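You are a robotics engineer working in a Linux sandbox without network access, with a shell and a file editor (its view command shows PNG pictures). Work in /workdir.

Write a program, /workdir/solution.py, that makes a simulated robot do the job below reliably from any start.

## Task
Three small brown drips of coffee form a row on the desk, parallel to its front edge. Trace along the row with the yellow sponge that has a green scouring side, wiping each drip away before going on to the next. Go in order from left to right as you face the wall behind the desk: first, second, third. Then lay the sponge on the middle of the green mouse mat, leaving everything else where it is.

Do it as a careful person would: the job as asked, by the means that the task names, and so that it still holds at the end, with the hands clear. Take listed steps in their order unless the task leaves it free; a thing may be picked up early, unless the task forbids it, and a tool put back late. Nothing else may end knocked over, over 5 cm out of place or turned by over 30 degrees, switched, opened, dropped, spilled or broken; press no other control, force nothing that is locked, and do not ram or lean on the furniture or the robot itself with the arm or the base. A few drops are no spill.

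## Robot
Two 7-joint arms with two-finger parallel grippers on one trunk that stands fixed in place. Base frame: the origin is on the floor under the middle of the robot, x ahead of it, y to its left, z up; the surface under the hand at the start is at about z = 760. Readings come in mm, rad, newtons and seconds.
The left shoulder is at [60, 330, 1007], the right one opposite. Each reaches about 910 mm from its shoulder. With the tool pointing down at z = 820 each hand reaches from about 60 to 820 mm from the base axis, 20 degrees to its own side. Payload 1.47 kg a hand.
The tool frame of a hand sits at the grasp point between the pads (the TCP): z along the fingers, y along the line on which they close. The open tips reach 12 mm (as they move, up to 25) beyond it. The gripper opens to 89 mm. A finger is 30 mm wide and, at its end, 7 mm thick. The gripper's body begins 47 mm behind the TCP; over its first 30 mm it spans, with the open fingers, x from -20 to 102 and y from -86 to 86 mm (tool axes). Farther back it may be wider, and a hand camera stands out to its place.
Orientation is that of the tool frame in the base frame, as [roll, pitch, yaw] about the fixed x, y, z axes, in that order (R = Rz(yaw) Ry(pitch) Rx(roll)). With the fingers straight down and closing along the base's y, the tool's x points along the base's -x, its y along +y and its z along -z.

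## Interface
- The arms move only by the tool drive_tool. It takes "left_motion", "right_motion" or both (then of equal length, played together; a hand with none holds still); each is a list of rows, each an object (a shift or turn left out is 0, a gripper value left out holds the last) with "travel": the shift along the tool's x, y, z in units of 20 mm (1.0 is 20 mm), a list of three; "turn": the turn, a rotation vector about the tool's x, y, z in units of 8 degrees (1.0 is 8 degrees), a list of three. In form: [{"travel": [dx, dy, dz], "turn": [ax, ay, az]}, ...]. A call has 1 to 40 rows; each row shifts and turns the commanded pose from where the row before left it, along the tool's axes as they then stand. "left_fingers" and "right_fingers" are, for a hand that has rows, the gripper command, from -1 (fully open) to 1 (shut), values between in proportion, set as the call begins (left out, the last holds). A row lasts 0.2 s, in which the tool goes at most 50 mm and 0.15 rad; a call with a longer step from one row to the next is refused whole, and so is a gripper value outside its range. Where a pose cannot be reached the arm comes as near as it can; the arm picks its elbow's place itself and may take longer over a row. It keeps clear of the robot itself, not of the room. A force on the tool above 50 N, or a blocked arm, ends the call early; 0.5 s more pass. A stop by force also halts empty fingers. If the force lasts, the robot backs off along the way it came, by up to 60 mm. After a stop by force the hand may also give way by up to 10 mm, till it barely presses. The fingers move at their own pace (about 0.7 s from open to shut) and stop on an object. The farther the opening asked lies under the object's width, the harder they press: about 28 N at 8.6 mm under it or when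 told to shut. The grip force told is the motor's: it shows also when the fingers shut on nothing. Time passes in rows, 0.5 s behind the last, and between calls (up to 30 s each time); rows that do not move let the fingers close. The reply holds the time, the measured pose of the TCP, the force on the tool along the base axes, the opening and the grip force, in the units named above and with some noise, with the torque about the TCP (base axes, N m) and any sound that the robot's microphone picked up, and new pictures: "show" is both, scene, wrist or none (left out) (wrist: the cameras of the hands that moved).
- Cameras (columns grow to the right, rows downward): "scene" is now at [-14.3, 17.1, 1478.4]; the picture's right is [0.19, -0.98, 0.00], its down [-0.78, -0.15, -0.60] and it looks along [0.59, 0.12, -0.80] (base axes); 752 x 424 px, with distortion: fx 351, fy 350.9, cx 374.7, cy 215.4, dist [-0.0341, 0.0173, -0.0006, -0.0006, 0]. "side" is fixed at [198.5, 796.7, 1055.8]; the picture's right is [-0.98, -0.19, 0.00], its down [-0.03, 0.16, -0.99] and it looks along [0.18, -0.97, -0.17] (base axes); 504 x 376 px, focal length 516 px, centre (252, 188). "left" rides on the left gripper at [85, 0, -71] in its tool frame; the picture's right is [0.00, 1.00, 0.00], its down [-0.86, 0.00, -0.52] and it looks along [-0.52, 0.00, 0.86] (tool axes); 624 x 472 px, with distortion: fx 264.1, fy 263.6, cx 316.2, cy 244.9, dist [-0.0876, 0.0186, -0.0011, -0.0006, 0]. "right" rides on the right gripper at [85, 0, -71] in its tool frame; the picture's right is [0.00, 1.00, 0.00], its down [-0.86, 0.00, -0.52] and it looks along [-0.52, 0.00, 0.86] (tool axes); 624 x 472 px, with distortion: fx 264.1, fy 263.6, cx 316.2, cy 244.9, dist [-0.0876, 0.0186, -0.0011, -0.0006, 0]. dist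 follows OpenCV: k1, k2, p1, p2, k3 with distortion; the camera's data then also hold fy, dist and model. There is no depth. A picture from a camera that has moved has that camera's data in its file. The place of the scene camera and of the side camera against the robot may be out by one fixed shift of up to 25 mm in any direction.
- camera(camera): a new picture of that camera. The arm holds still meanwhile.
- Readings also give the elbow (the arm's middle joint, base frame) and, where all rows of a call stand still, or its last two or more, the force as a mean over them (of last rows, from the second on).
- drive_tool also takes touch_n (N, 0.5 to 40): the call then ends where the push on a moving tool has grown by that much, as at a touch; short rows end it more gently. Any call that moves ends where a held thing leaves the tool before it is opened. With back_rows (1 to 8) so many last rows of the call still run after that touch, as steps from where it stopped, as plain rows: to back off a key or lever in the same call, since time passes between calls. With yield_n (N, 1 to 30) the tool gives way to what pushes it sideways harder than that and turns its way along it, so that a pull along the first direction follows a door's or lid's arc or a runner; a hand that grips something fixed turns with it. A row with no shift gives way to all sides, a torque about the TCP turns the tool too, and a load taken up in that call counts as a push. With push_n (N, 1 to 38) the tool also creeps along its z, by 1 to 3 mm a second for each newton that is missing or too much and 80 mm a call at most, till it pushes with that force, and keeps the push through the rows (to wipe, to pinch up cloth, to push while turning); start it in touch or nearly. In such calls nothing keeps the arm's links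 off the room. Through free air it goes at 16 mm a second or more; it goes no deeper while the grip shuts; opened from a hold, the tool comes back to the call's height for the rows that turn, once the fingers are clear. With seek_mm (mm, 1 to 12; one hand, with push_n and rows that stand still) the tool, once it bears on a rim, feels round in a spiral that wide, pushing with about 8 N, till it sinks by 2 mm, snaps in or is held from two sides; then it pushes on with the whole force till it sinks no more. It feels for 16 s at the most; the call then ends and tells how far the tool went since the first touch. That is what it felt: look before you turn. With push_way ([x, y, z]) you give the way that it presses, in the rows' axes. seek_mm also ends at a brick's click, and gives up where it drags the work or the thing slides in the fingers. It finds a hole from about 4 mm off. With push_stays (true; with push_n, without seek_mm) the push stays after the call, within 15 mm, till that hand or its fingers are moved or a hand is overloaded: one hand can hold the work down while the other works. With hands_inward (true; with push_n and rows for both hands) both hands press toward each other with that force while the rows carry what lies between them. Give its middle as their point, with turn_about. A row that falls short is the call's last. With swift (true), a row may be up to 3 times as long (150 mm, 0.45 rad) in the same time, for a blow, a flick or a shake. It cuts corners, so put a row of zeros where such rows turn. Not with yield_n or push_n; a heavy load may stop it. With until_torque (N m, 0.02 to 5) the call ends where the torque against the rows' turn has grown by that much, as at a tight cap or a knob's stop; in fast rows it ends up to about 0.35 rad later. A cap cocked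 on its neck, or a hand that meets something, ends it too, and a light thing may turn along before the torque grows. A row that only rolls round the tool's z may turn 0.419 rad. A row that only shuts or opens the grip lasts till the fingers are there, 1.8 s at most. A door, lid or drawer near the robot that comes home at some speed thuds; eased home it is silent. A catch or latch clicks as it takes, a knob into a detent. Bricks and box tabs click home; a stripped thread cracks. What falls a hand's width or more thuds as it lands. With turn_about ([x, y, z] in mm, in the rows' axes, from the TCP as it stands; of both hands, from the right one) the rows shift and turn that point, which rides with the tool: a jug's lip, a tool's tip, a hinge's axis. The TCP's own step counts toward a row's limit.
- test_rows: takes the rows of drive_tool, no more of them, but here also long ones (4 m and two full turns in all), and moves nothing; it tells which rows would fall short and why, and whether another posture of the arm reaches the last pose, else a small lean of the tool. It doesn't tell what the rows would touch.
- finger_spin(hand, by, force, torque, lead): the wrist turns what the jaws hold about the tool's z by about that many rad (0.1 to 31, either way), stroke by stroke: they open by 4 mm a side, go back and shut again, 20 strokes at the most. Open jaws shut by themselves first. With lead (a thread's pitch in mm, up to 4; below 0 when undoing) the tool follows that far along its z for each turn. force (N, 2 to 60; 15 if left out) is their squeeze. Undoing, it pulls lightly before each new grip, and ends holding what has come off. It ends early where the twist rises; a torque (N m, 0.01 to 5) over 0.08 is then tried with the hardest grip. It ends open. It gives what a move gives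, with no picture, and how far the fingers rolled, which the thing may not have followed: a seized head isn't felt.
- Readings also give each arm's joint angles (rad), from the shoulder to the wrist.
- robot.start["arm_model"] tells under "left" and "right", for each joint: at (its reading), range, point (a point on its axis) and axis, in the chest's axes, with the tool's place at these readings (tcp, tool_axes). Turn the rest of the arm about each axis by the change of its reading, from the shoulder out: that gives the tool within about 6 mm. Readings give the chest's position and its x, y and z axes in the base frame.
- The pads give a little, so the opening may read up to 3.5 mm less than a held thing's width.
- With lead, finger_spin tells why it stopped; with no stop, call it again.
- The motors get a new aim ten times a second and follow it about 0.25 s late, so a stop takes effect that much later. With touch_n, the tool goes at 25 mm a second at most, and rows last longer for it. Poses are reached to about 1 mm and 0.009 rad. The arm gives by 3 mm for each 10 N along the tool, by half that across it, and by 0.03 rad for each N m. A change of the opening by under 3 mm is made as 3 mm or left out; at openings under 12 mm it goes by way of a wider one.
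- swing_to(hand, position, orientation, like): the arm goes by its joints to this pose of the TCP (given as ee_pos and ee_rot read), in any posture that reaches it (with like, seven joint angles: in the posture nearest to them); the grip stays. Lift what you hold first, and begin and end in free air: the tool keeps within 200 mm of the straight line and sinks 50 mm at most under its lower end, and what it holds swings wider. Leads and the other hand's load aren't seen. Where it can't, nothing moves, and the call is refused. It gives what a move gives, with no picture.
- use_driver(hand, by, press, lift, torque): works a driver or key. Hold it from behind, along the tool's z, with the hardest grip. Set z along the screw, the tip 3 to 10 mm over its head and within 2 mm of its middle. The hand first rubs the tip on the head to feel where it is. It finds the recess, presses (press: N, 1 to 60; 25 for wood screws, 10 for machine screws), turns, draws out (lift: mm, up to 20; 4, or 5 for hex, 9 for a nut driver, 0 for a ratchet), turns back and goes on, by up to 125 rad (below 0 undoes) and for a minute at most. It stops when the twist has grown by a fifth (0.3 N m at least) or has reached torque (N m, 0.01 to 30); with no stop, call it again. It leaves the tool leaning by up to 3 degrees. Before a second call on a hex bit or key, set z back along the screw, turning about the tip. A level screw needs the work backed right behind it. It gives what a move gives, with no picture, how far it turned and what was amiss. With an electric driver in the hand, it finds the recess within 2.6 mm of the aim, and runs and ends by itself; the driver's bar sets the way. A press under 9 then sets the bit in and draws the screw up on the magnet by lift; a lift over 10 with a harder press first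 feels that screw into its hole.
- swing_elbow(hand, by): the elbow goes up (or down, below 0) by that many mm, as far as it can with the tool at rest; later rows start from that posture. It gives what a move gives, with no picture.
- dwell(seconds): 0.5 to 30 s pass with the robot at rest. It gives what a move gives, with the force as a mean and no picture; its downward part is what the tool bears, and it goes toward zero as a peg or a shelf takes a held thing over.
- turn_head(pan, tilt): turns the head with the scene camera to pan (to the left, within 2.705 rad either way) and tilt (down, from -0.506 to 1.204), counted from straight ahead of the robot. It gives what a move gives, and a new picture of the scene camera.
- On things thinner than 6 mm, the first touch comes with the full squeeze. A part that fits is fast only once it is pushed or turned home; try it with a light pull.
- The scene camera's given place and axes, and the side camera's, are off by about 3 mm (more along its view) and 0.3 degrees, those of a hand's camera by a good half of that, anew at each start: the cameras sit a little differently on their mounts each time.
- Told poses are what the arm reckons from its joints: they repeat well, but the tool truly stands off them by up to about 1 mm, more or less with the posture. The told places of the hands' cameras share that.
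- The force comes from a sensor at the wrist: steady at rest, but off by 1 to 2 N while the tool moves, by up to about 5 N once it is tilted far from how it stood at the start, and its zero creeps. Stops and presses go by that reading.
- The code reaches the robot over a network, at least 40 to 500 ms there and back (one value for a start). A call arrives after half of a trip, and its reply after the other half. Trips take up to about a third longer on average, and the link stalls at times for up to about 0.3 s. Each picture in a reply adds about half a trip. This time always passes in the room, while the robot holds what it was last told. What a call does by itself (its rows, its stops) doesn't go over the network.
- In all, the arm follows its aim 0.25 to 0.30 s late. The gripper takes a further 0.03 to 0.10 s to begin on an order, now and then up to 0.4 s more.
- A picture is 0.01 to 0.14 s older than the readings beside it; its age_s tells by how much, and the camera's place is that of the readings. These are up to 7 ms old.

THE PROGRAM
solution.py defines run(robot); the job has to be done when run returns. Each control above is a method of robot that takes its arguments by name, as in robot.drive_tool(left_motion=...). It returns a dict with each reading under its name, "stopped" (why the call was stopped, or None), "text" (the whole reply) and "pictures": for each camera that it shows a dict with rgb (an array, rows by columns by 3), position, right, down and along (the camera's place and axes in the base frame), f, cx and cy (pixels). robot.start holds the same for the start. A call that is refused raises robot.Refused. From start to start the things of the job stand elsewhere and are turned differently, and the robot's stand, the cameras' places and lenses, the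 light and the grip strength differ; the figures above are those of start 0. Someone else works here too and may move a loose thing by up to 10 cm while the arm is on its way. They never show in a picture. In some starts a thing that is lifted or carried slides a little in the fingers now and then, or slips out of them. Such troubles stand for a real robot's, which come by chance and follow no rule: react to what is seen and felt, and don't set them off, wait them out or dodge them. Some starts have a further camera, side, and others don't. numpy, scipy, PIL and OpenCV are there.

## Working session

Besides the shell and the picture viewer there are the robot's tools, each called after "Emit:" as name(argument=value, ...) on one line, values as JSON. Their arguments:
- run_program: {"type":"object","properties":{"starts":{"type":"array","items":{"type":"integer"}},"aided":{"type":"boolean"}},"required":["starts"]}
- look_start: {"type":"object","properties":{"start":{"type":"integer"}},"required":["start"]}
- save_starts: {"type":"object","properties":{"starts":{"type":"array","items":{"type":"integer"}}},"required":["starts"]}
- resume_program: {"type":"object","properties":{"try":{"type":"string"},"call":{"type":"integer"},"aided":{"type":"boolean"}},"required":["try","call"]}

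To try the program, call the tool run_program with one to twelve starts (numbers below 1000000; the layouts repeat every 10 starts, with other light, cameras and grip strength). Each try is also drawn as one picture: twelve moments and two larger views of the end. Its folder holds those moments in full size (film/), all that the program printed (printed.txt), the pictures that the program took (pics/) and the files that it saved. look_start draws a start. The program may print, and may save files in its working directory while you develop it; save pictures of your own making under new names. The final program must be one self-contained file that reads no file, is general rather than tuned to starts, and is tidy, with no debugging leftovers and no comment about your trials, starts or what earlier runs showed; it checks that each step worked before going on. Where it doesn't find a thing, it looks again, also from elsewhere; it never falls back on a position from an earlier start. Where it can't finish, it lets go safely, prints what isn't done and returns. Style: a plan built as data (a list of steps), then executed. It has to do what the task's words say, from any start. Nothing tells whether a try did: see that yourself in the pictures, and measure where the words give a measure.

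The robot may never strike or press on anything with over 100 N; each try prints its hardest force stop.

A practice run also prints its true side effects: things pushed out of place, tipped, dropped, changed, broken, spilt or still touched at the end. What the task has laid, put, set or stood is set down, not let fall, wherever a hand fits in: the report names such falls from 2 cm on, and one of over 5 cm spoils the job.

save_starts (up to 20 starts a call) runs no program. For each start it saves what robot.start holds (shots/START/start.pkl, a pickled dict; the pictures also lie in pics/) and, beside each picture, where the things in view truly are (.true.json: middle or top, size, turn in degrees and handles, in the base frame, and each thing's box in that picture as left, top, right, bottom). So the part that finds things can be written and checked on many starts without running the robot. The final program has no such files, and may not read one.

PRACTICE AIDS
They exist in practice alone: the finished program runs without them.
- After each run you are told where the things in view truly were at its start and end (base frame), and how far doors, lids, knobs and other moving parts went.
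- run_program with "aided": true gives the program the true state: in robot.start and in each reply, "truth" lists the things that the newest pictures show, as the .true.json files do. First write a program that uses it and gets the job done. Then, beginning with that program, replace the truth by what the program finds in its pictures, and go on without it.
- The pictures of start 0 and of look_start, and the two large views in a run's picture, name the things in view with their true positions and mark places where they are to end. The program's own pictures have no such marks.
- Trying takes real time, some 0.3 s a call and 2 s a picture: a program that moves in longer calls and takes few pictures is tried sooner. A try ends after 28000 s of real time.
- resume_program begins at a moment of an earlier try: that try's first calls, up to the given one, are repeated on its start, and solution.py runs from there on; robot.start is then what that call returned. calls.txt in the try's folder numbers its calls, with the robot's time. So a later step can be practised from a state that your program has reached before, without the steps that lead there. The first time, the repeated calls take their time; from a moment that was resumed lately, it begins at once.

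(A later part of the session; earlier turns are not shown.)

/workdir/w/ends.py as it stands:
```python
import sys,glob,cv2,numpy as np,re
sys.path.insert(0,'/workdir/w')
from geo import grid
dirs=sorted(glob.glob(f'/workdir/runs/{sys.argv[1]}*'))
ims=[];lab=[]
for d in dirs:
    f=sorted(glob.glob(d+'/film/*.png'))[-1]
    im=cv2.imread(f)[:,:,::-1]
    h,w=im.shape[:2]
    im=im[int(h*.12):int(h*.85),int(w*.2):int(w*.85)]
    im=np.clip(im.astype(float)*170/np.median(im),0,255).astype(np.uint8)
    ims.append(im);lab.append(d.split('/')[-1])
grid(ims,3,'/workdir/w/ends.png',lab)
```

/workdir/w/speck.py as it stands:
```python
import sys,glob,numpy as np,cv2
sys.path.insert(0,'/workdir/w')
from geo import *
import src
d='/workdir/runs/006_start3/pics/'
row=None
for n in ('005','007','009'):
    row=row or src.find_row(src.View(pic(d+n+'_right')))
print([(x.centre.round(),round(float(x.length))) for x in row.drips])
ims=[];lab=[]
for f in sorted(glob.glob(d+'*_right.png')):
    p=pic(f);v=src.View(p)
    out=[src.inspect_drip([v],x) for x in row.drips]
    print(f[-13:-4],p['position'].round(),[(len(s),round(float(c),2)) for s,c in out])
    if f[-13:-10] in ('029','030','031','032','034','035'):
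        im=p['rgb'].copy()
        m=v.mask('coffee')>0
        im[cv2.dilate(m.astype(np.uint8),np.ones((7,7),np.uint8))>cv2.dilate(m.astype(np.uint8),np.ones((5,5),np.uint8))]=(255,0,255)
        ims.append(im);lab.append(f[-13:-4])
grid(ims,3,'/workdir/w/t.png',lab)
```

```bash
cd /workdir && sed -i "s#^row=None#row=src.find_row(src.View(pic('/workdir/runs/009_start103/pics/'+sorted(os.listdir('/workdir/runs/009_start103/pics'))[13][:-4])))#" w/speck.py && ls runs/009_start103/pics | head -16 | tr '\n' ' ' && python w/speck.py
```

```text
000_left.json 000_left.png 000_right.json 000_right.png 000_scene.json 000_scene.png 000_side.json 000_side.png 004_scene.json 004_scene.png 005_right.json 005_right.png 006_right.json 006_right.png 008_right.json 008_right.png [(array([327., 249.]), 56), (array([331., 110.]), 56), (array([329., -32.]), 53)]
005_right [ 302. -198.  862.] [(0, 0.0), (0, 0.0), (0, 0.0)]
007_right [ 303. -198.  867.] [(0, 0.0), (0, 0.0), (0, 0.0)]
009_right [ 303. -198.  868.] [(0, 0.0), (0, 0.0), (0, 0.0)]
010_right [ 304. -198.  868.] [(0, 0.0), (0, 0.0), (0, 0.0)]
011_right [ 301. -198.  883.] [(0, 0.0), (0, 0.0), (0, 0.0)]
014_right [ 330. -201.  884.] [(0, 0.0), (0, 0.0), (0, 0.01)]
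015_right [329. 298. 885.] [(12230, 0.12), (0, 0.0), (0, 0.0)]
017_right [292. 319. 886.] [(10011, 0.0), (0, 0.0), (0, 0.0)]
018_right [275. 328. 875.] [(9206, 0.0), (0, 0.0), (0, 0.0)]
019_right [276. 328. 871.] [(7693, 0.09), (0, 0.0), (0, 0.0)]
021_right [276. 227. 868.] [(914, 0.17), (7195, 0.08), (0, 0.0)]
022_right [275. 225. 894.] [(493, 0.36), (5452, 0.08), (0, 0.0)]
023_right [334. 230. 910.] [(364, 0.98), (8265, 0.09), (0, 0.0)]
026_right [244. 230. 876.] [(0, 0.07), (4643, 0.08), (0, 0.0)]
027_right [244. 230. 874.] [(0, 0.06), (4756, 0.08), (0, 0.0)]
029_right [244. 221. 874.] [(0, 0.19), (4911, 0.08), (0, 0.0)]
030_right [244. 210. 873.] [(135, 0.46), (5021, 0.08), (0, 0.0)]
031_right [245. 200. 874.] [(136, 0.74), (5193, 0.08), (0, 0.0)]
032_right [244.  80. 872.] [(0, 0.77), (0, 0.22), (5827, 0.01)]
034_right [244. 188. 872.] [(133, 0.95), (0, 1.0), (52, 0.0)]
035_right [243.  96. 866.] [(0, 0.95), (0, 0.02), (5984, 0.0)]
037_right [246. 188. 863.] [(155, 0.95), (0, 0.99), (0, 0.0)]
038_right [244.  98. 862.] [(0, 0.93), (0, 0.03), (6251, 0.0)]
039_right [246. 187. 862.] [(155, 0.96), (0, 0.99), (0, 0.0)]
042_right [244. 187. 883.] [(104, 0.91), (0, 1.0), (272, 0.0)]
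043_right [329. -60. 886.] [(0, 0.0), (0, 0.04), (12628, 0.17)]
044_right [474. -60. 891.] [(0, 0.0), (0, 0.0), (0, 0.0)]
046_right [555. -61. 892.] [(0, 0.0), (0, 0.0), (0, 0.0)]
047_right [617. -58. 891.] [(0, 0.0), (0, 0.0), (0, 0.0)]
048_right [617. -58. 876.] [(0, 0.0), (0, 0.0), (0, 0.0)]
050_right [617. -58. 876.] [(0, 0.0), (0, 0.0), (0, 0.0)]
051_right [617. -58. 876.] [(0, 0.0), (0, 0.0), (0, 0.0)]
052_right [617. -58. 970.] [(0, 0.0), (0, 0.0), (0, 0.0)]
054_right [ 574.  -58. 1090.] [(0, 0.0), (0, 0.0), (0, 0.0)]/workdir/w/src.py:136: RuntimeWarning: invalid value encountered in cast
  pixels = np.round(pixels).astype(int)
```

View /workdir/w/t.png

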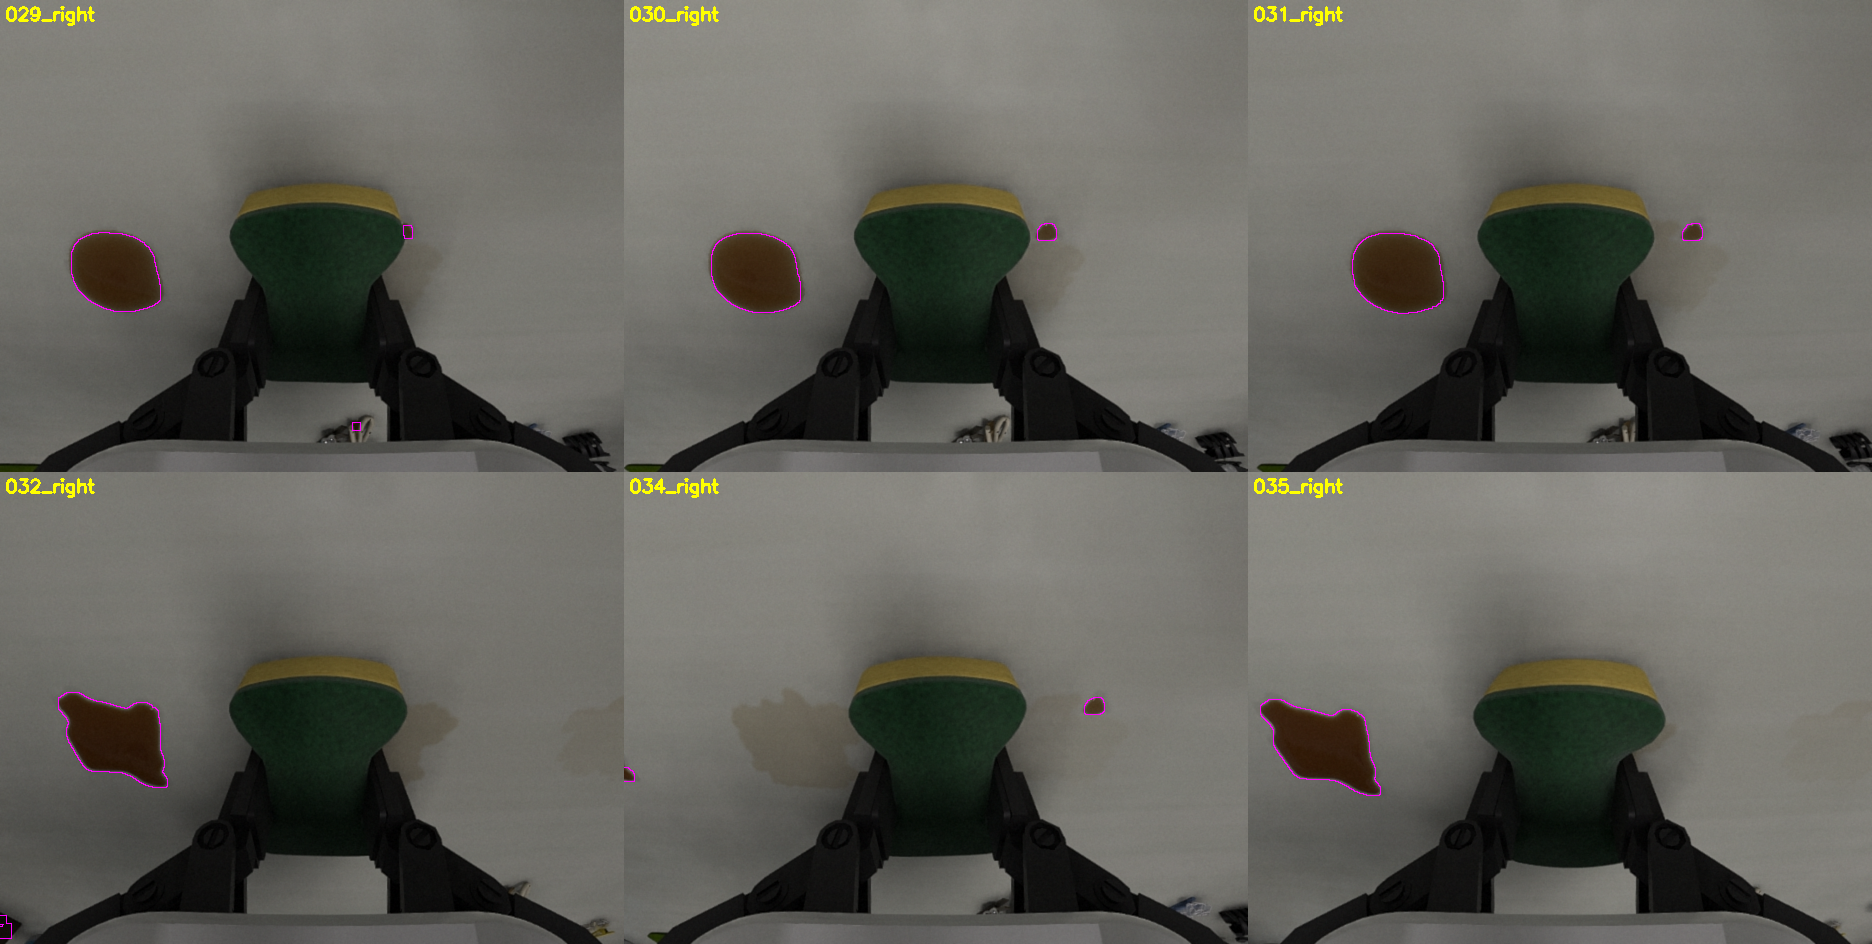

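Emit:
run_program(starts=[2317,5428,7739,11240,23451,34562,45673,56784,67895,78906])

```text
start 2317: the program ran to its end; ended at 89 s after 33 calls; force stops 0; side effects: none; picture: runs/010_start2317/film.png
truly, at the start (base frame, mm): sponge middle [407.0, -192.0, 776.0]; green mouse mat top [745.0, -60.0, 762.0], turned -90.0 degrees; cream spotted bow hair clip middle [563.0, 258.0, 772.0], turned -2.0 degrees; cream spotted bow hair clip jaw middle [560.0, 253.0, 767.0], turned to -0.0 degrees (shut 0.0, open 24.0); silver bow hair clip middle [571.0, 233.0, 767.0], turned -33.0 degrees; silver bow hair clip jaw middle [568.0, 234.0, 761.0], turned to -0.0 degrees (shut 0.0, open 24.0); pink bear hair clip middle [591.0, 282.0, 768.0], turned -89.0 degrees; long pale pink hair clip middle [612.0, 262.0, 766.0], turned 1.0 degrees; long pale pink hair clip jaw middle [611.0, 262.0, 761.0], turned to -0.0 degrees (shut 0.0, open 24.0); black flat hair clip jaw middle [634.0, 306.0, 776.0], turned to -0.0 degrees (shut 0.0, open 26.0); pink flat hair clip jaw middle [632.0, 231.0, 772.0], turned to -0.0 degrees (shut 0.0, open 26.0); blue star hair clip middle [627.0, 289.0, 767.0], turned -99.0 degrees; pink flat hair clip middle [625.0, 232.0, 766.0], turned 171.0 degrees; lilac flower hair clip middle [641.0, 261.0, 773.0], turned 12.0 degrees; blue star hair clip jaw middle [626.0, 289.0, 761.0], turned to -0.0 degrees (shut 0.0, open 24.0); blue flat hair clip middle [623.0, 221.0, 761.0], turned -167.0 degrees
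truly, at the end (base frame, mm): sponge middle [752.0, -55.0, 778.0]; green mouse mat top [745.0, -60.0, 762.0], turned -90.0 degrees; pen pot middle [600.0, -590.0, 809.0], turned -90.0 degrees; blue butterfly claw hair clip jaw middle [586.0, 572.0, 781.0], turned to -0.0 degrees (shut 0.0, open 52.0); blue butterfly claw hair clip middle [586.0, 572.0, 767.0], turned -115.0 degrees; black claw hair clip jaw middle [598.0, 494.0, 774.0], turned to -0.0 degrees (shut 0.0, open 52.0); spray bottle middle [570.0, -810.0, 895.0], turned 110.0 degrees; blue bow hair clip middle [574.0, 423.0, 767.0], turned -32.0 degrees; black claw hair clip middle [596.0, 494.0, 765.0], turned -70.0 degrees
truly, parts that move: cream spotted bow hair clip jaw turns from 0 (shut) to 24 (open) degrees: -0 at the start, -0 to -0 on the way, -0 at the end; silver bow hair clip jaw turns from 0 (shut) to 24 (open) degrees: -0 at the start, -0 to -0 on the way, -0 at the end; long pale pink hair clip jaw turns from 0 (shut) to 24 (open) degrees: -0 at the start, -0 to -0 on the way, -0 at the end; black flat hair clip jaw turns from 0 (shut) to 26 (open) degrees: -0 at the start, -0 to -0 on the way, -0 at the end; pink flat hair clip jaw turns from 0 (shut) to 26 (open) degrees: -0 at the start, -0 to -0 on the way, -0 at the end; blue star hair clip jaw turns from 0 (shut) to 24 (open) degrees: -0 at the start, -0 to -0 on the way, -0 at the end; blue butterfly claw hair clip jaw turns from 0 (shut) to 52 (open) degrees: -0 at the start, -0 to -0 on the way, -0 at the end; black claw hair clip jaw turns from 0 (shut) to 52 (open) degrees: -0 at the start, -0 to -0 on the way, -0 at the end

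start 5428: the program ran to its end; ended at 96 s after 33 calls; force stops 0; side effects: none; picture: runs/010_start5428/film.png
truly, at the start (base frame, mm): sponge middle [390.0, -91.0, 776.0]; green mouse mat top [695.0, -10.0, 762.0], turned -90.0 degrees; cotton bud tub lid middle [658.0, -200.0, 845.0], turned -155.0 degrees; blue gift box lid middle [560.0, -278.0, 804.0], turned -82.0 degrees; brown gift box middle [560.0, -278.0, 785.0], turned -82.0 degrees; cotton bud tub middle [658.0, -200.0, 804.0], turned -155.0 degrees; cream spotted bow hair clip middle [513.0, 308.0, 772.0], turned -2.0 degrees; silver bow hair clip middle [521.0, 283.0, 767.0], turned -33.0 degrees; cream spotted bow hair clip jaw middle [510.0, 304.0, 767.0], turned to -0.0 degrees (shut 0.0, open 24.0); silver bow hair clip jaw middle [518.0, 284.0, 761.0], turned to -0.0 degrees (shut 0.0, open 24.0); white plush rabbit middle [565.0, 138.0, 777.0]; pink bear hair clip middle [541.0, 332.0, 768.0], turned -89.0 degrees; pink flat hair clip jaw middle [582.0, 281.0, 772.0], turned to -0.0 degrees (shut 0.0, open 26.0); long pale pink hair clip middle [562.0, 312.0, 766.0], turned 1.0 degrees; pink flat hair clip middle [575.0, 282.0, 766.0], turned 171.0 degrees; white plush rabbit hair clip middle [566.0, 137.0, 765.0], turned -22.0 degrees
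truly, at the end (base frame, mm): sponge middle [703.0, -4.0, 778.0]; green mouse mat top [695.0, -10.0, 762.0], turned -90.0 degrees; spray bottle trigger middle [533.0, -794.0, 985.0], turned to -0.0 degrees (shut 0.0, open 20.0); spray bottle middle [520.0, -760.0, 895.0], turned 110.0 degrees; pen pot middle [550.0, -540.0, 809.0], turned -90.0 degrees; blue butterfly claw hair clip jaw middle [535.0, 622.0, 781.0], turned to -0.0 degrees (shut 0.0, open 52.0); blue bow hair clip middle [524.0, 474.0, 767.0], turned -32.0 degrees; black claw hair clip jaw middle [548.0, 544.0, 774.0], turned to -0.0 degrees (shut 0.0, open 52.0); blue butterfly claw hair clip middle [535.0, 622.0, 767.0], turned -115.0 degrees; black claw hair clip middle [546.0, 544.0, 765.0], turned -70.0 degrees; yellow bow hair clip middle [583.0, 442.0, 764.0], turned -24.0 degrees; desk fan vanes middle [717.0, -669.0, 1025.0], turned to 0.0 degrees (shut 0.0, open 180.0); beige bow hair clip middle [620.0, 564.0, 768.0], turned -104.0 degrees; clear shell hair clip middle [621.0, 606.0, 767.0], turned -98.0 degrees; cream spotted bow hair clip middle [513.0, 308.0, 772.0], turned -2.0 degrees; pink bear hair clip middle [541.0, 332.0, 768.0], turned -89.0 degrees
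truly, parts that move: cream spotted bow hair clip jaw turns from 0 (shut) to 24 (open) degrees: -0 at the start, -0 to -0 on the way, -0 at the end; silver bow hair clip jaw turns from 0 (shut) to 24 (open) degrees: -0 at the start, -0 to -0 on the way, -0 at the end; pink flat hair clip jaw turns from 0 (shut) to 26 (open) degrees: -0 at the start, -0 to -0 on the way, -0 at the end; blue flat hair clip jaw turns from 0 (shut) to 26 (open) degrees: -0 at the start, -0 to -0 on the way, -0 at the end; long pale pink hair clip jaw turns from 0 (shut) to 24 (open) degrees: -0 at the start, -0 to -0 on the way, -0 at the end; blue butterfly claw hair clip jaw turns from 0 (shut) to 52 (open) degrees: -0 at the start, -0 to -0 on the way, -0 at the end; black claw hair clip jaw turns from 0 (shut) to 52 (open) degrees: -0 at the start, -0 to -0 on the way, -0 at the end; yellow bow hair clip jaw turns from 0 (shut) to 24 (open) degrees: -0 at the start, -0 to -0 on the way, -0 at the end

start 7739: the program ran to its end; ended at 89 s after 32 calls; force stops 0; side effects: none; picture: runs/010_start7739/film.png
truly, at the start (base frame, mm): sponge middle [236.0, -51.0, 776.0]; green mouse mat top [695.0, -60.0, 762.0], turned -90.0 degrees; cotton bud tub lid middle [658.0, -250.0, 845.0], turned -155.0 degrees; blue gift box lid middle [560.0, -328.0, 804.0], turned -82.0 degrees; cotton bud tub middle [658.0, -250.0, 804.0], turned -155.0 degrees; brown gift box middle [560.0, -328.0, 785.0], turned -82.0 degrees; cream spotted bow hair clip middle [513.0, 258.0, 772.0], turned -2.0 degrees; white plush rabbit middle [565.0, 88.0, 777.0]; cream spotted bow hair clip jaw middle [510.0, 254.0, 767.0], turned to -0.0 degrees (shut 0.0, open 24.0); silver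 bow hair clip middle [521.0, 233.0, 767.0], turned -33.0 degrees; white plush rabbit hair clip middle [566.0, 87.0, 765.0], turned -22.0 degrees; silver bow hair clip jaw middle [518.0, 234.0, 761.0], turned to -0.0 degrees (shut 0.0, open 24.0); pink bear hair clip middle [541.0, 282.0, 768.0], turned -89.0 degrees; long pale pink hair clip middle [562.0, 262.0, 766.0], turned 1.0 degrees; long pale pink hair clip jaw middle [561.0, 262.0, 761.0], turned to -0.0 degrees (shut 0.0, open 24.0); pink flat hair clip jaw middle [582.0, 231.0, 772.0], turned to -0.0 degrees (shut 0.0, open 26.0)
truly, at the end (base frame, mm): sponge middle [704.0, -53.0, 778.0]; green mouse mat top [695.0, -60.0, 762.0], turned -90.0 degrees; pen pot middle [550.0, -590.0, 809.0], turned -90.0 degrees; blue butterfly claw hair clip jaw middle [535.0, 572.0, 781.0], turned to -0.0 degrees (shut 0.0, open 52.0); blue butterfly claw hair clip middle [535.0, 572.0, 767.0], turned -115.0 degrees; black claw hair clip jaw middle [548.0, 494.0, 774.0], turned to -0.0 degrees (shut 0.0, open 52.0); spray bottle middle [520.0, -810.0, 895.0], turned 110.0 degrees; black claw hair clip middle [546.0, 494.0, 765.0], turned -70.0 degrees; blue bow hair clip middle [524.0, 424.0, 767.0], turned -32.0 degrees; blue gift box lid middle [560.0, -328.0, 804.0], turned -82.0 degrees; clear shell hair clip middle [621.0, 556.0, 767.0], turned -98.0 degrees; beige bow hair clip middle [620.0, 514.0, 768.0], turned -104.0 degrees; yellow bow hair clip jaw middle [583.0, 391.0, 770.0], turned to -0.0 degrees (shut 0.0, open 24.0); yellow bow hair clip middle [583.0, 392.0, 764.0], turned -24.0 degrees; desk fan vanes middle [717.0, -719.0, 1025.0], turned to 0.0 degrees (shut 0.0, open 180.0); brown gift box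 middle [560.0, -328.0, 785.0], turned -82.0 degrees
truly, parts that move: cream spotted bow hair clip jaw turns from 0 (shut) to 24 (open) degrees: -0 at the start, -0 to -0 on the way, -0 at the end; silver bow hair clip jaw turns from 0 (shut) to 24 (open) degrees: -0 at the start, -0 to -0 on the way, -0 at the end; long pale pink hair clip jaw turns from 0 (shut) to 24 (open) degrees: -0 at the start, -0 to -0 on the way, -0 at the end; pink flat hair clip jaw turns from 0 (shut) to 26 (open) degrees: -0 at the start, -0 to -0 on the way, -0 at the end; black flat hair clip jaw turns from 0 (shut) to 26 (open) degrees: -0 at the start, -0 to -0 on the way, -0 at the end; blue butterfly claw hair clip jaw turns from 0 (shut) to 52 (open) degrees: -0 at the start, -0 to -0 on the way, -0 at the end; black claw hair clip jaw turns from 0 (shut) to 52 (open) degrees: -0 at the start, -0 to -0 on the way, -0 at the end; yellow bow hair clip jaw turns from 0 (shut) to 24 (open) degrees: -0 at the start, -0 to -0 on the way, -0 at the end

start 11240: the program ran to its end; ended at 92 s after 32 calls; force stops 0; side effects: none; picture: runs/010_start11240/film.png
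truly, at the start (base frame, mm): sponge middle [333.0, -250.0, 776.0]; green mouse mat top [695.0, -110.0, 762.0], turned -90.0 degrees; cream spotted bow hair clip middle [513.0, 208.0, 772.0], turned -2.0 degrees; cream spotted bow hair clip jaw middle [510.0, 203.0, 767.0], turned to -0.0 degrees (shut 0.0, open 24.0); silver bow hair clip middle [521.0, 183.0, 767.0], turned -33.0 degrees; silver bow hair clip jaw middle [518.0, 184.0, 761.0], turned to -0.0 degrees (shut 0.0, open 24.0); pink bear hair clip middle [541.0, 232.0, 768.0], turned -89.0 degrees; long pale pink hair clip middle [562.0, 212.0, 766.0], turned 1.0 degrees; long pale pink hair clip jaw middle [561.0, 212.0, 761.0], turned to -0.0 degrees (shut 0.0, open 24.0); pink flat hair clip jaw middle [582.0, 181.0, 772.0], turned to -0.0 degrees (shut 0.0, open 26.0); pink flat hair clip middle [575.0, 182.0, 766.0], turned 171.0 degrees; lilac flower hair clip middle [591.0, 211.0, 773.0], turned 12.0 degrees; blue star hair clip middle [577.0, 239.0, 767.0], turned -99.0 degrees; black flat hair clip jaw middle [584.0, 256.0, 776.0], turned to -0.0 degrees (shut 0.0, open 26.0); blue flat hair clip middle [573.0, 171.0, 761.0], turned -167.0 degrees; blue flat hair clip jaw middle [581.0, 173.0, 765.0], turned to -0.0 degrees (shut 0.0, open 26.0)
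truly, at the end (base frame, mm): sponge middle [704.0, -105.0, 778.0]; green mouse mat top [695.0, -110.0, 762.0], turned -90.0 degrees; blue butterfly claw hair clip jaw middle [536.0, 522.0, 781.0], turned to -0.0 degrees (shut 0.0, open 52.0); pen pot middle [550.0, -640.0, 809.0], turned -90.0 degrees; blue butterfly claw hair clip middle [536.0, 522.0, 767.0], turned -115.0 degrees; black claw hair clip jaw middle [548.0, 444.0, 774.0], turned to -0.0 degrees (shut 0.0, open 52.0); black claw hair clip middle [546.0, 444.0, 765.0], turned -70.0 degrees; blue gift box lid middle [560.0, -378.0, 804.0], turned -82.0 degrees; blue bow hair clip middle [524.0, 373.0, 767.0], turned -32.0 degrees; spray bottle middle [520.0, -860.0, 895.0], turned 110.0 degrees; brown gift box middle [560.0, -378.0, 785.0], turned -82.0 degrees; clear shell hair clip middle [621.0, 506.0, 767.0], turned -98.0 degrees; beige bow hair clip middle [620.0, 464.0, 768.0], turned -104.0 degrees
truly, parts that move: cream spotted bow hair clip jaw turns from 0 (shut) to 24 (open) degrees: -0 at the start, -0 to -0 on the way, -0 at the end; silver bow hair clip jaw turns from 0 (shut) to 24 (open) degrees: -0 at the start, -0 to -0 on the way, -0 at the end; long pale pink hair clip jaw turns from 0 (shut) to 24 (open) degrees: -0 at the start, -0 to -0 on the way, -0 at the end; pink flat hair clip jaw turns from 0 (shut) to 26 (open) degrees: -0 at the start, -0 to -0 on the way, -0 at the end; black flat hair clip jaw turns from 0 (shut) to 26 (open) degrees: -0 at the start, -0 to -0 on the way, -0 at the end; blue flat hair clip jaw turns from 0 (shut) to 26 (open) degrees: -0 at the start, -0 to -0 on the way, -0 at the end; blue butterfly claw hair clip jaw turns from 0 (shut) to 52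 (open) degrees: -0 at the start, -0 to -0 on the way, -0 at the end; black claw hair clip jaw turns from 0 (shut) to 52 (open) degrees: -0 at the start, -0 to -0 on the way, -0 at the end

start 23451: the program ran to its end; ended at 100 s after 32 calls; force stops 0; side effects: none; picture: runs/010_start23451/film.png
truly, at the start (base frame, mm): sponge middle [310.0, -265.0, 776.0]; green mouse mat top [695.0, -60.0, 762.0], turned -90.0 degrees; lilac flower hair clip middle [591.0, 261.0, 773.0], turned 12.0 degrees; pink flat hair clip jaw middle [582.0, 231.0, 772.0], turned to -0.0 degrees (shut 0.0, open 26.0); black flat hair clip jaw middle [584.0, 306.0, 776.0], turned to -0.0 degrees (shut 0.0, open 26.0); cream spotted bow hair clip middle [513.0, 258.0, 772.0], turned -2.0 degrees; long pale pink hair clip middle [562.0, 262.0, 766.0], turned 1.0 degrees; pink bear hair clip middle [541.0, 282.0, 768.0], turned -89.0 degrees; pink flat hair clip middle [575.0, 232.0, 766.0], turned 171.0 degrees; lilac flower hair clip jaw middle [590.0, 261.0, 767.0], turned to -0.0 degrees (shut 0.0, open 24.0); blue star hair clip middle [577.0, 289.0, 767.0], turned -99.0 degrees; blue flat hair clip jaw middle [581.0, 223.0, 765.0], turned to -0.0 degrees (shut 0.0, open 26.0); silver bow hair clip middle [521.0, 233.0, 767.0], turned -33.0 degrees; black flat hair clip middle [590.0, 302.0, 771.0], turned -38.0 degrees; cream spotted bow hair clip jaw middle [510.0, 253.0, 767.0], turned to -0.0 degrees (shut 0.0, open 24.0); long pale pink hair clip jaw middle [561.0, 262.0, 761.0], turned to -0.0 degrees (shut 0.0, open 24.0)
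truly, at the end (base frame, mm): sponge middle [707.0, -53.0, 778.0]; green mouse mat top [695.0, -60.0, 762.0], turned -90.0 degrees; pen pot middle [550.0, -590.0, 809.0], turned -90.0 degrees; blue butterfly claw hair clip jaw middle [536.0, 572.0, 781.0], turned to -0.0 degrees (shut 0.0, open 52.0); blue butterfly claw hair clip middle [536.0, 572.0, 767.0], turned -115.0 degrees; black claw hair clip jaw middle [548.0, 494.0, 774.0], turned to -0.0 degrees (shut 0.0, open 52.0); spray bottle middle [520.0, -810.0, 895.0], turned 110.0 degrees; black claw hair clip middle [546.0, 494.0, 765.0], turned -70.0 degrees; blue bow hair clip middle [524.0, 423.0, 767.0], turned -32.0 degrees; blue gift box lid middle [560.0, -328.0, 804.0], turned -82.0 degrees; clear shell hair clip middle [621.0, 556.0, 767.0], turned -98.0 degrees; beige bow hair clip middle [620.0, 514.0, 768.0], turned -104.0 degrees; yellow bow hair clip jaw middle [583.0, 391.0, 770.0], turned to -0.0 degrees (shut 0.0, open 24.0); clear shell hair clip jaw middle [622.0, 559.0, 761.0], turned to -0.0 degrees (shut 0.0, open 24.0); yellow bow hair clip middle [583.0, 392.0, 764.0], turned -24.0 degrees; desk fan vanes middle [717.0, -720.0, 1025.0], turned to 0.0 degrees (shut 0.0, open 180.0)
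truly, parts that move: pink flat hair clip jaw turns from 0 (shut) to 26 (open) degrees: -0 at the start, -0 to -0 on the way, -0 at the end; black flat hair clip jaw turns from 0 (shut) to 26 (open) degrees: -0 at the start, -0 to -0 on the way, -0 at the end; lilac flower hair clip jaw turns from 0 (shut) to 24 (open) degrees: -0 at the start, -0 to -0 on the way, -0 at the end; blue flat hair clip jaw turns from 0 (shut) to 26 (open) degrees: -0 at the start, -0 to -0 on the way, -0 at the end; cream spotted bow hair clip jaw turns from 0 (shut) to 24 (open) degrees: -0 at the start, -0 to -0 on the way, -0 at the end; long pale pink hair clip jaw turns from 0 (shut) to 24 (open) degrees: -0 at the start, -0 to -0 on the way, -0 at the end; blue butterfly claw hair clip jaw turns from 0 (shut) to 52 (open) degrees: -0 at the start, -0 to -0 on the way, -0 at the end; spray bottle trigger turns from 0 (shut) to 20 (open) degrees: -0 at the start, -0 to -0 on the way, -0 at the end

start 34562: the program ran to its end; ended at 85 s after 32 calls; force stops 0; side effects: none; picture: runs/010_start34562/film.png
truly, at the start (base frame, mm): sponge middle [424.0, -174.0, 776.0]; green mouse mat top [695.0, -60.0, 762.0], turned -90.0 degrees; cream spotted bow hair clip middle [513.0, 258.0, 772.0], turned -2.0 degrees; silver bow hair clip middle [521.0, 233.0, 767.0], turned -33.0 degrees; cream spotted bow hair clip jaw middle [510.0, 253.0, 767.0], turned to -0.0 degrees (shut 0.0, open 24.0); silver bow hair clip jaw middle [518.0, 234.0, 761.0], turned to -0.0 degrees (shut 0.0, open 24.0); pink bear hair clip middle [541.0, 282.0, 768.0], turned -89.0 degrees; long pale pink hair clip middle [562.0, 262.0, 766.0], turned 1.0 degrees; pink flat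 hair clip jaw middle [582.0, 231.0, 772.0], turned to -0.0 degrees (shut 0.0, open 26.0); pink flat hair clip middle [575.0, 232.0, 766.0], turned 171.0 degrees; long pale pink hair clip jaw middle [561.0, 262.0, 761.0], turned to -0.0 degrees (shut 0.0, open 24.0); blue flat hair clip middle [573.0, 221.0, 761.0], turned -167.0 degrees; blue flat hair clip jaw middle [581.0, 223.0, 765.0], turned to -0.0 degrees (shut 0.0, open 26.0); cotton bud tub lid middle [658.0, -250.0, 845.0], turned -155.0 degrees; lilac flower hair clip middle [591.0, 261.0, 773.0], turned 12.0 degrees; white plush rabbit middle [565.0, 88.0, 777.0]
truly, at the end (base frame, mm): sponge middle [705.0, -54.0, 778.0]; green mouse mat top [695.0, -60.0, 762.0], turned -90.0 degrees; pen pot middle [550.0, -590.0, 809.0], turned -90.0 degrees; blue butterfly claw hair clip jaw middle [536.0, 572.0, 781.0], turned to -0.0 degrees (shut 0.0, open 52.0); blue butterfly claw hair clip middle [536.0, 572.0, 767.0], turned -115.0 degrees; black claw hair clip jaw middle [548.0, 494.0, 774.0], turned to -0.0 degrees (shut 0.0, open 52.0); spray bottle middle [520.0, -810.0, 895.0], turned 110.0 degrees; black claw hair clip middle [546.0, 494.0, 765.0], turned -70.0 degrees; blue bow hair clip middle [524.0, 423.0, 767.0], turned -32.0 degrees; blue gift box lid middle [560.0, -328.0, 804.0], turned -82.0 degrees; clear shell hair clip middle [621.0, 556.0, 767.0], turned -98.0 degrees; beige bow hair clip middle [620.0, 514.0, 768.0], turned -104.0 degrees; yellow bow hair clip jaw middle [583.0, 391.0, 770.0], turned to -0.0 degrees (shut 0.0, open 24.0); yellow bow hair clip middle [583.0, 392.0, 764.0], turned -24.0 degrees; brown gift box middle [560.0, -328.0, 785.0], turned -82.0 degrees; desk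 fan vanes middle [717.0, -720.0, 1025.0], turned to 0.0 degrees (shut 0.0, open 180.0)
truly, parts that move: cream spotted bow hair clip jaw turns from 0 (shut) to 24 (open) degrees: -0 at the start, -0 to -0 on the way, -0 at the end; silver bow hair clip jaw turns from 0 (shut) to 24 (open) degrees: -0 at the start, -0 to -0 on the way, -0 at the end; pink flat hair clip jaw turns from 0 (shut) to 26 (open) degrees: -0 at the start, -0 to -0 on the way, -0 at the end; long pale pink hair clip jaw turns from 0 (shut) to 24 (open) degrees: -0 at the start, -0 to -0 on the way, -0 at the end; blue flat hair clip jaw turns from 0 (shut) to 26 (open) degrees: -0 at the start, -0 to -0 on the way, -0 at the end; blue butterfly claw hair clip jaw turns from 0 (shut) to 52 (open) degrees: -0 at the start, -0 to -0 on the way, -0 at the end; black claw hair clip jaw turns from 0 (shut) to 52 (open) degrees: -0 at the start, -0 to -0 on the way, -0 at the end; yellow bow hair clip jaw turns from 0 (shut) to 24 (open) degrees: -0 at the start, -0 to -0 on the way, -0 at the end

start 45673: the program ran to its end; ended at 86 s after 32 calls; force stops 0; side effects: none; picture: runs/010_start45673/film.png
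truly, at the start (base frame, mm): sponge middle [282.0, -280.0, 776.0]; green mouse mat top [695.0, -60.0, 762.0], turned -90.0 degrees; pink flat hair clip jaw middle [582.0, 231.0, 772.0], turned to -0.0 degrees (shut 0.0, open 26.0); lilac flower hair clip middle [591.0, 261.0, 773.0], turned 12.0 degrees; cream spotted bow hair clip middle [513.0, 258.0, 772.0], turned -2.0 degrees; pink flat hair clip middle [575.0, 232.0, 766.0], turned 171.0 degrees; silver bow hair clip middle [521.0, 233.0, 767.0], turned -33.0 degrees; blue flat hair clip jaw middle [581.0, 223.0, 765.0], turned to -0.0 degrees (shut 0.0, open 26.0); long pale pink hair clip middle [562.0, 262.0, 766.0], turned 1.0 degrees; pink bear hair clip middle [541.0, 282.0, 768.0], turned -89.0 degrees; lilac flower hair clip jaw middle [590.0, 261.0, 767.0], turned to -0.0 degrees (shut 0.0, open 24.0); blue flat hair clip middle [573.0, 221.0, 761.0], turned -167.0 degrees; cream spotted bow hair clip jaw middle [510.0, 253.0, 767.0], turned to -0.0 degrees (shut 0.0, open 24.0); black flat hair clip jaw middle [584.0, 306.0, 776.0], turned to -0.0 degrees (shut 0.0, open 26.0); silver bow hair clip jaw middle [518.0, 234.0, 761.0], turned to -0.0 degrees (shut 0.0, open 24.0); long pale pink hair clip jaw middle [561.0, 262.0, 761.0], turned to -0.0 degrees (shut 0.0, open 24.0)
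truly, at the end (base frame, mm): sponge middle [705.0, -54.0, 778.0]; green mouse mat top [695.0, -60.0, 762.0], turned -90.0 degrees; pen pot middle [550.0, -590.0, 809.0], turned -90.0 degrees; blue butterfly claw hair clip jaw middle [536.0, 572.0, 781.0], turned to -0.0 degrees (shut 0.0, open 52.0); blue butterfly claw hair clip middle [536.0, 572.0, 767.0], turned -115.0 degrees; black claw hair clip jaw middle [548.0, 494.0, 774.0], turned to -0.0 degrees (shut 0.0, open 52.0); black claw hair clip middle [546.0, 494.0, 765.0], turned -70.0 degrees; spray bottle middle [520.0, -810.0, 895.0], turned 110.0 degrees; blue bow hair clip middle [524.0, 423.0, 767.0], turned -32.0 degrees; blue bow hair clip jaw middle [525.0, 425.0, 761.0], turned to -0.0 degrees (shut 0.0, open 24.0); blue gift box lid middle [560.0, -328.0, 804.0], turned -82.0 degrees; clear shell hair clip middle [621.0, 556.0, 767.0], turned -98.0 degrees; beige bow hair clip middle [620.0, 514.0, 768.0], turned -104.0 degrees; yellow bow hair clip jaw middle [583.0, 391.0, 770.0], turned to -0.0 degrees (shut 0.0, open 24.0); yellow bow hair clip middle [583.0, 392.0, 764.0], turned -24.0 degrees; desk fan vanes middle [717.0, -720.0, 1025.0], turned to 0.0 degrees (shut 0.0, open 180.0)
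truly, parts that move: pink flat hair clip jaw turns from 0 (shut) to 26 (open) degrees: -0 at the start, -0 to -0 on the way, -0 at the end; blue flat hair clip jaw turns from 0 (shut) to 26 (open) degrees: -0 at the start, -0 to -0 on the way, -0 at the end; lilac flower hair clip jaw turns from 0 (shut) to 24 (open) degrees: -0 at the start, -0 to -0 on the way, -0 at the end; cream spotted bow hair clip jaw turns from 0 (shut) to 24 (open) degrees: -0 at the start, -0 to -0 on the way, -0 at the end; black flat hair clip jaw turns from 0 (shut) to 26 (open) degrees: -0 at the start, -0 to -0 on the way, -0 at the end; silver bow hair clip jaw turns from 0 (shut) to 24 (open) degrees: -0 at the start, -0 to -0 on the way, -0 at the end; long pale pink hair clip jaw turns from 0 (shut) to 24 (open) degrees: -0 at the start, -0 to -0 on the way, -0 at the end; blue butterfly claw hair clip jaw turns from 0 (shut) to 52 (open) degrees: -0 at the start, -0 to -0 on the way, -0 at the end

start 56784: the program ran to its end; ended at 94 s after 32 calls; force stops 0; side effects: none; picture: runs/010_start56784/film.png
truly, at the start (base frame, mm): sponge middle [424.0, -119.0, 776.0]; green mouse mat top [695.0, -60.0, 762.0], turned -90.0 degrees; cotton bud tub lid middle [658.0, -250.0, 845.0], turned -155.0 degrees; blue gift box lid middle [560.0, -328.0, 804.0], turned -82.0 degrees; cream spotted bow hair clip middle [513.0, 258.0, 772.0], turned -2.0 degrees; cotton bud tub middle [658.0, -250.0, 804.0], turned -155.0 degrees; silver bow hair clip middle [521.0, 233.0, 767.0], turned -33.0 degrees; cream spotted bow hair clip jaw middle [510.0, 253.0, 767.0], turned to -0.0 degrees (shut 0.0, open 24.0); silver bow hair clip jaw middle [518.0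, 234.0, 761.0], turned to -0.0 degrees (shut 0.0, open 24.0); brown gift box middle [560.0, -328.0, 785.0], turned -82.0 degrees; pink bear hair clip middle [541.0, 282.0, 768.0], turned -89.0 degrees; long pale pink hair clip middle [562.0, 262.0, 766.0], turned 1.0 degrees; white plush rabbit middle [565.0, 88.0, 777.0]; pink flat hair clip jaw middle [582.0, 231.0, 772.0], turned to -0.0 degrees (shut 0.0, open 26.0); pink flat hair clip middle [575.0, 232.0, 766.0], turned 171.0 degrees; long pale pink hair clip jaw middle [561.0, 262.0, 761.0], turned to -0.0 degrees (shut 0.0, open 24.0)
truly, at the end (base frame, mm): sponge middle [705.0, -54.0, 778.0]; green mouse mat top [695.0, -60.0, 762.0], turned -90.0 degrees; pen pot middle [550.0, -590.0, 809.0], turned -90.0 degrees; blue butterfly claw hair clip jaw middle [536.0, 572.0, 781.0], turned to -0.0 degrees (shut 0.0, open 52.0); blue butterfly claw hair clip middle [536.0, 572.0, 767.0], turned -115.0 degrees; black claw hair clip jaw middle [548.0, 494.0, 774.0], turned to -0.0 degrees (shut 0.0, open 52.0); spray bottle middle [520.0, -810.0, 895.0], turned 110.0 degrees; black claw hair clip middle [546.0, 494.0, 765.0], turned -70.0 degrees; blue bow hair clip middle [524.0, 423.0, 767.0], turned -32.0 degrees; blue gift box lid middle [560.0, -328.0, 804.0], turned -82.0 degrees; clear shell hair clip middle [621.0, 556.0, 767.0], turned -98.0 degrees; beige bow hair clip middle [620.0, 514.0, 768.0], turned -104.0 degrees; yellow bow hair clip jaw middle [583.0, 391.0, 770.0], turned to -0.0 degrees (shut 0.0, open 24.0); yellow bow hair clip middle [583.0, 392.0, 764.0], turned -24.0 degrees; desk fan vanes middle [717.0, -720.0, 1025.0], turned to 0.0 degrees (shut 0.0, open 180.0); brown gift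 box middle [560.0, -328.0, 785.0], turned -82.0 degrees
truly, parts that move: cream spotted bow hair clip jaw turns from 0 (shut) to 24 (open) degrees: -0 at the start, -0 to -0 on the way, -0 at the end; silver bow hair clip jaw turns from 0 (shut) to 24 (open) degrees: -0 at the start, -0 to -0 on the way, -0 at the end; pink flat hair clip jaw turns from 0 (shut) to 26 (open) degrees: -0 at the start, -0 to -0 on the way, -0 at the end; long pale pink hair clip jaw turns from 0 (shut) to 24 (open) degrees: -0 at the start, -0 to -0 on the way, -0 at the end; blue flat hair clip jaw turns from 0 (shut) to 26 (open) degrees: -0 at the start, -0 to -0 on the way, -0 at the end; black flat hair clip jaw turns from 0 (shut) to 26 (open) degrees: -0 at the start, -0 to -0 on the way, -0 at the end; blue butterfly claw hair clip jaw turns from 0 (shut) to 52 (open) degrees: -0 at the start, -0 to -0 on the way, -0 at the end; black claw hair clip jaw turns from 0 (shut) to 52 (open) degrees: -0 at the start, -0 to -0 on the way, -0 at the end

start 67895: the program ran to its end; ended at 91 s after 32 calls; force stops 0; side effects: none; picture: runs/010_start67895/film.png
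truly, at the start (base frame, mm): sponge middle [394.0, -189.0, 776.0]; green mouse mat top [695.0, -60.0, 762.0], turned -90.0 degrees; cream spotted bow hair clip middle [513.0, 258.0, 772.0], turned -2.0 degrees; silver bow hair clip middle [521.0, 233.0, 767.0], turned -33.0 degrees; cream spotted bow hair clip jaw middle [510.0, 253.0, 767.0], turned to -0.0 degrees (shut 0.0, open 24.0); silver bow hair clip jaw middle [518.0, 234.0, 761.0], turned to -0.0 degrees (shut 0.0, open 24.0); pink bear hair clip middle [541.0, 282.0, 768.0], turned -89.0 degrees; pink flat hair clip jaw middle [582.0, 231.0, 772.0], turned to -0.0 degrees (shut 0.0, open 26.0); long pale pink hair clip middle [562.0, 262.0, 766.0], turned 1.0 degrees; pink flat hair clip middle [575.0, 232.0, 766.0], turned 171.0 degrees; blue flat hair clip jaw middle [581.0, 223.0, 765.0], turned to -0.0 degrees (shut 0.0, open 26.0); lilac flower hair clip middle [591.0, 261.0, 773.0], turned 12.0 degrees; blue flat hair clip middle [573.0, 221.0, 761.0], turned -167.0 degrees; long pale pink hair clip jaw middle [561.0, 262.0, 761.0], turned to -0.0 degrees (shut 0.0, open 24.0); blue star hair clip middle [577.0, 289.0, 767.0], turned -99.0 degrees; lilac flower hair clip jaw middle [590.0, 261.0, 767.0], turned to -0.0 degrees (shut 0.0, open 24.0)
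truly, at the end (base frame, mm): sponge middle [705.0, -55.0, 778.0]; green mouse mat top [695.0, -60.0, 762.0], turned -90.0 degrees; pen pot middle [550.0, -590.0, 809.0], turned -90.0 degrees; blue butterfly claw hair clip jaw middle [536.0, 572.0, 781.0], turned to -0.0 degrees (shut 0.0, open 52.0); blue butterfly claw hair clip middle [536.0, 572.0, 767.0], turned -115.0 degrees; black claw hair clip jaw middle [548.0, 494.0, 774.0], turned to -0.0 degrees (shut 0.0, open 52.0); spray bottle middle [520.0, -810.0, 895.0], turned 110.0 degrees; black claw hair clip middle [546.0, 494.0, 765.0], turned -70.0 degrees; blue bow hair clip middle [524.0, 423.0, 767.0], turned -32.0 degrees; blue gift box lid middle [560.0, -328.0, 804.0], turned -82.0 degrees; clear shell hair clip middle [621.0, 556.0, 767.0], turned -98.0 degrees; beige bow hair clip middle [620.0, 514.0, 768.0], turned -104.0 degrees; yellow bow hair clip jaw middle [583.0, 391.0, 770.0], turned to -0.0 degrees (shut 0.0, open 24.0); yellow bow hair clip middle [583.0, 392.0, 764.0], turned -24.0 degrees; desk fan vanes middle [717.0, -720.0, 1025.0], turned to 0.0 degrees (shut 0.0, open 180.0)
truly, parts that move: cream spotted bow hair clip jaw turns from 0 (shut) to 24 (open) degrees: -0 at the start, -0 to -0 on the way, -0 at the end; silver bow hair clip jaw turns from 0 (shut) to 24 (open) degrees: -0 at the start, -0 to -0 on the way, -0 at the end; pink flat hair clip jaw turns from 0 (shut) to 26 (open) degrees: -0 at the start, -0 to -0 on the way, -0 at the end; blue flat hair clip jaw turns from 0 (shut) to 26 (open) degrees: -0 at the start, -0 to -0 on the way, -0 at the end; long pale pink hair clip jaw turns from 0 (shut) to 24 (open) degrees: -0 at the start, -0 to -0 on the way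, -0 at the end; lilac flower hair clip jaw turns from 0 (shut) to 24 (open) degrees: -0 at the start, -0 to -0 on the way, -0 at the end; blue butterfly claw hair clip jaw turns from 0 (shut) to 52 (open) degrees: -0 at the start, -0 to -0 on the way, -0 at the end; black claw hair clip jaw turns from 0 (shut) to 52 (open) degrees: -0 at the start, -0 to -0 on the way, -0 at the end

start 78906: the program ran to its end; ended at 88 s after 33 calls; force stops 0; side effects: none; picture: runs/010_start78906/film.png
truly, at the start (base frame, mm): sponge middle [291.0, -344.0, 776.0]; green mouse mat top [695.0, -110.0, 762.0], turned -90.0 degrees; cream spotted bow hair clip middle [513.0, 208.0, 772.0], turned -2.0 degrees; silver bow hair clip middle [521.0, 183.0, 767.0], turned -33.0 degrees; cream spotted bow hair clip jaw middle [510.0, 203.0, 767.0], turned to -0.0 degrees (shut 0.0, open 24.0); silver bow hair clip jaw middle [518.0, 184.0, 761.0], turned to -0.0 degrees (shut 0.0, open 24.0); pink bear hair clip middle [541.0, 232.0, 768.0], turned -89.0 degrees; long pale pink hair clip middle [562.0, 212.0, 766.0], turned 1.0 degrees; pink flat hair clip jaw middle [582.0, 181.0, 772.0], turned to -0.0 degrees (shut 0.0, open 26.0); pink flat hair clip middle [575.0, 182.0, 766.0], turned 171.0 degrees; blue flat hair clip middle [573.0, 171.0, 761.0], turned -167.0 degrees; long pale pink hair clip jaw middle [561.0, 212.0, 761.0], turned to -0.0 degrees (shut 0.0, open 24.0); blue flat hair clip jaw middle [581.0, 173.0, 765.0], turned to -0.0 degrees (shut 0.0, open 26.0); lilac flower hair clip middle [591.0, 211.0, 773.0], turned 12.0 degrees; white plush rabbit middle [565.0, 38.0, 777.0]; blue star hair clip middle [577.0, 239.0, 767.0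], turned -99.0 degrees
truly, at the end (base frame, mm): sponge middle [704.0, -104.0, 778.0]; green mouse mat top [695.0, -110.0, 762.0], turned -90.0 degrees; blue butterfly claw hair clip jaw middle [536.0, 522.0, 781.0], turned to -0.0 degrees (shut 0.0, open 52.0); pen pot middle [550.0, -640.0, 809.0], turned -90.0 degrees; blue butterfly claw hair clip middle [536.0, 522.0, 767.0], turned -115.0 degrees; black claw hair clip jaw middle [548.0, 444.0, 774.0], turned to -0.0 degrees (shut 0.0, open 52.0); black claw hair clip middle [546.0, 444.0, 765.0], turned -70.0 degrees; blue gift box lid middle [560.0, -378.0, 804.0], turned -82.0 degrees; blue bow hair clip middle [524.0, 373.0, 767.0], turned -32.0 degrees; spray bottle middle [520.0, -860.0, 895.0], turned 110.0 degrees; brown gift box middle [560.0, -378.0, 785.0], turned -82.0 degrees; clear shell hair clip middle [621.0, 506.0, 767.0], turned -98.0 degrees; beige bow hair clip middle [620.0, 464.0, 768.0], turned -104.0 degrees
truly, parts that move: cream spotted bow hair clip jaw turns from 0 (shut) to 24 (open) degrees: -0 at the start, -0 to -0 on the way, -0 at the end; silver bow hair clip jaw turns from 0 (shut) to 24 (open) degrees: -0 at the start, -0 to -0 on the way, -0 at the end; pink flat hair clip jaw turns from 0 (shut) to 26 (open) degrees: -0 at the start, -0 to -0 on the way, -0 at the end; long pale pink hair clip jaw turns from 0 (shut) to 24 (open) degrees: -0 at the start, -0 to -0 on the way, -0 at the end; blue flat hair clip jaw turns from 0 (shut) to 26 (open) degrees: -0 at the start, -0 to -0 on the way, -0 at the end; blue butterfly claw hair clip jaw turns from 0 (shut) to 52 (open) degrees: -0 at the start, -0 to -0 on the way, -0 at the end; black claw hair clip jaw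 turns from 0 (shut) to 52 (open) degrees: -0 at the start, -0 to -0 on the way, -0 at the end; pink basket right handle turns from 0 (shut) to 100 (open) degrees: -0 at the start, -0 to -0 on the way, -0 at the end
```

```bash
cd /workdir && python w/ends.py 010; for d in runs/010*; do echo $d $(grep -c . $d/printed.txt) $(grep inspect_drip $d/log.txt | awk '{print $3"/"$5}') $(grep overhang $d/log.txt | awk '{print $2}' | tr -d '[' | tr '\n' ' ') g: $(grep -o ' g=[0-9.]*' $d/log.txt | sed -n 11,14p | tr -d '\n'); done
```

```text
runs/010_start11240 0 0/1.00 0/0.99 0/0.97 2.4 1.4 1.5 1.2 1.1 1.4 1.6 g: g=6.7 g=6.4 g=7.2 g=7.7
runs/010_start2317 0 0/1.00 0/0.99 0/0.97 -1.4 -2.6 -2.4 -2.5 -2.7 -2.3 -2.6 g: g=6.4 g=6.4 g=7.5 g=8.0
runs/010_start23451 0 0/1.00 0/0.99 0/0.98 0.9 1.1 0.6 0.6 0.7 1.1 g: g=6.9 g=6.9 g=8.0 g=7.7
runs/010_start34562 0 0/0.99 0/0.99 0/0.97 0.3 -0.2 0.4 0.2 0.2 g: g=6.3 g=7.2 g=7.5 g=7.4
runs/010_start45673 0 0/1.00 0/0.99 0/0.97 0.6 0.6 0.1 0.3 -0.1 g: g=6.4 g=7.1 g=8.1 g=8.1
runs/010_start5428 0 0/1.00 0/1.00 0/0.98 -2.3 -2.6 -3. -1.9 -2.2 -1.7 -2.5 g: g=6.5 g=6.5 g=7.2 g=7.6
runs/010_start56784 0 0/1.00 0/1.00 0/0.98 -0.2 -1.2 -1.7 -1.4 -1.7 -1.5 -1.6 g: g=6.2 g=6.7 g=7.8 g=8.0
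runs/010_start67895 0 0/1.00 0/0.99 0/0.97 -2.1 -2. -2.5 -2.8 -2.3 -2. -2.2 g: g=6.7 g=7.1 g=7.5 g=8.1
runs/010_start7739 0 0/1.00 0/0.99 0/0.97 2. 2.2 2.1 1.9 1.7 g: g=6.6 g=6.3 g=7.6 g=7.6
runs/010_start78906 0 0/0.99 0/0.99 0/0.96 0.8 -0.7 -0.6 -0.6 -1.2 -0.5 -0.8 g: g=6.3 g=6.2 g=6.8 g=7.7
```

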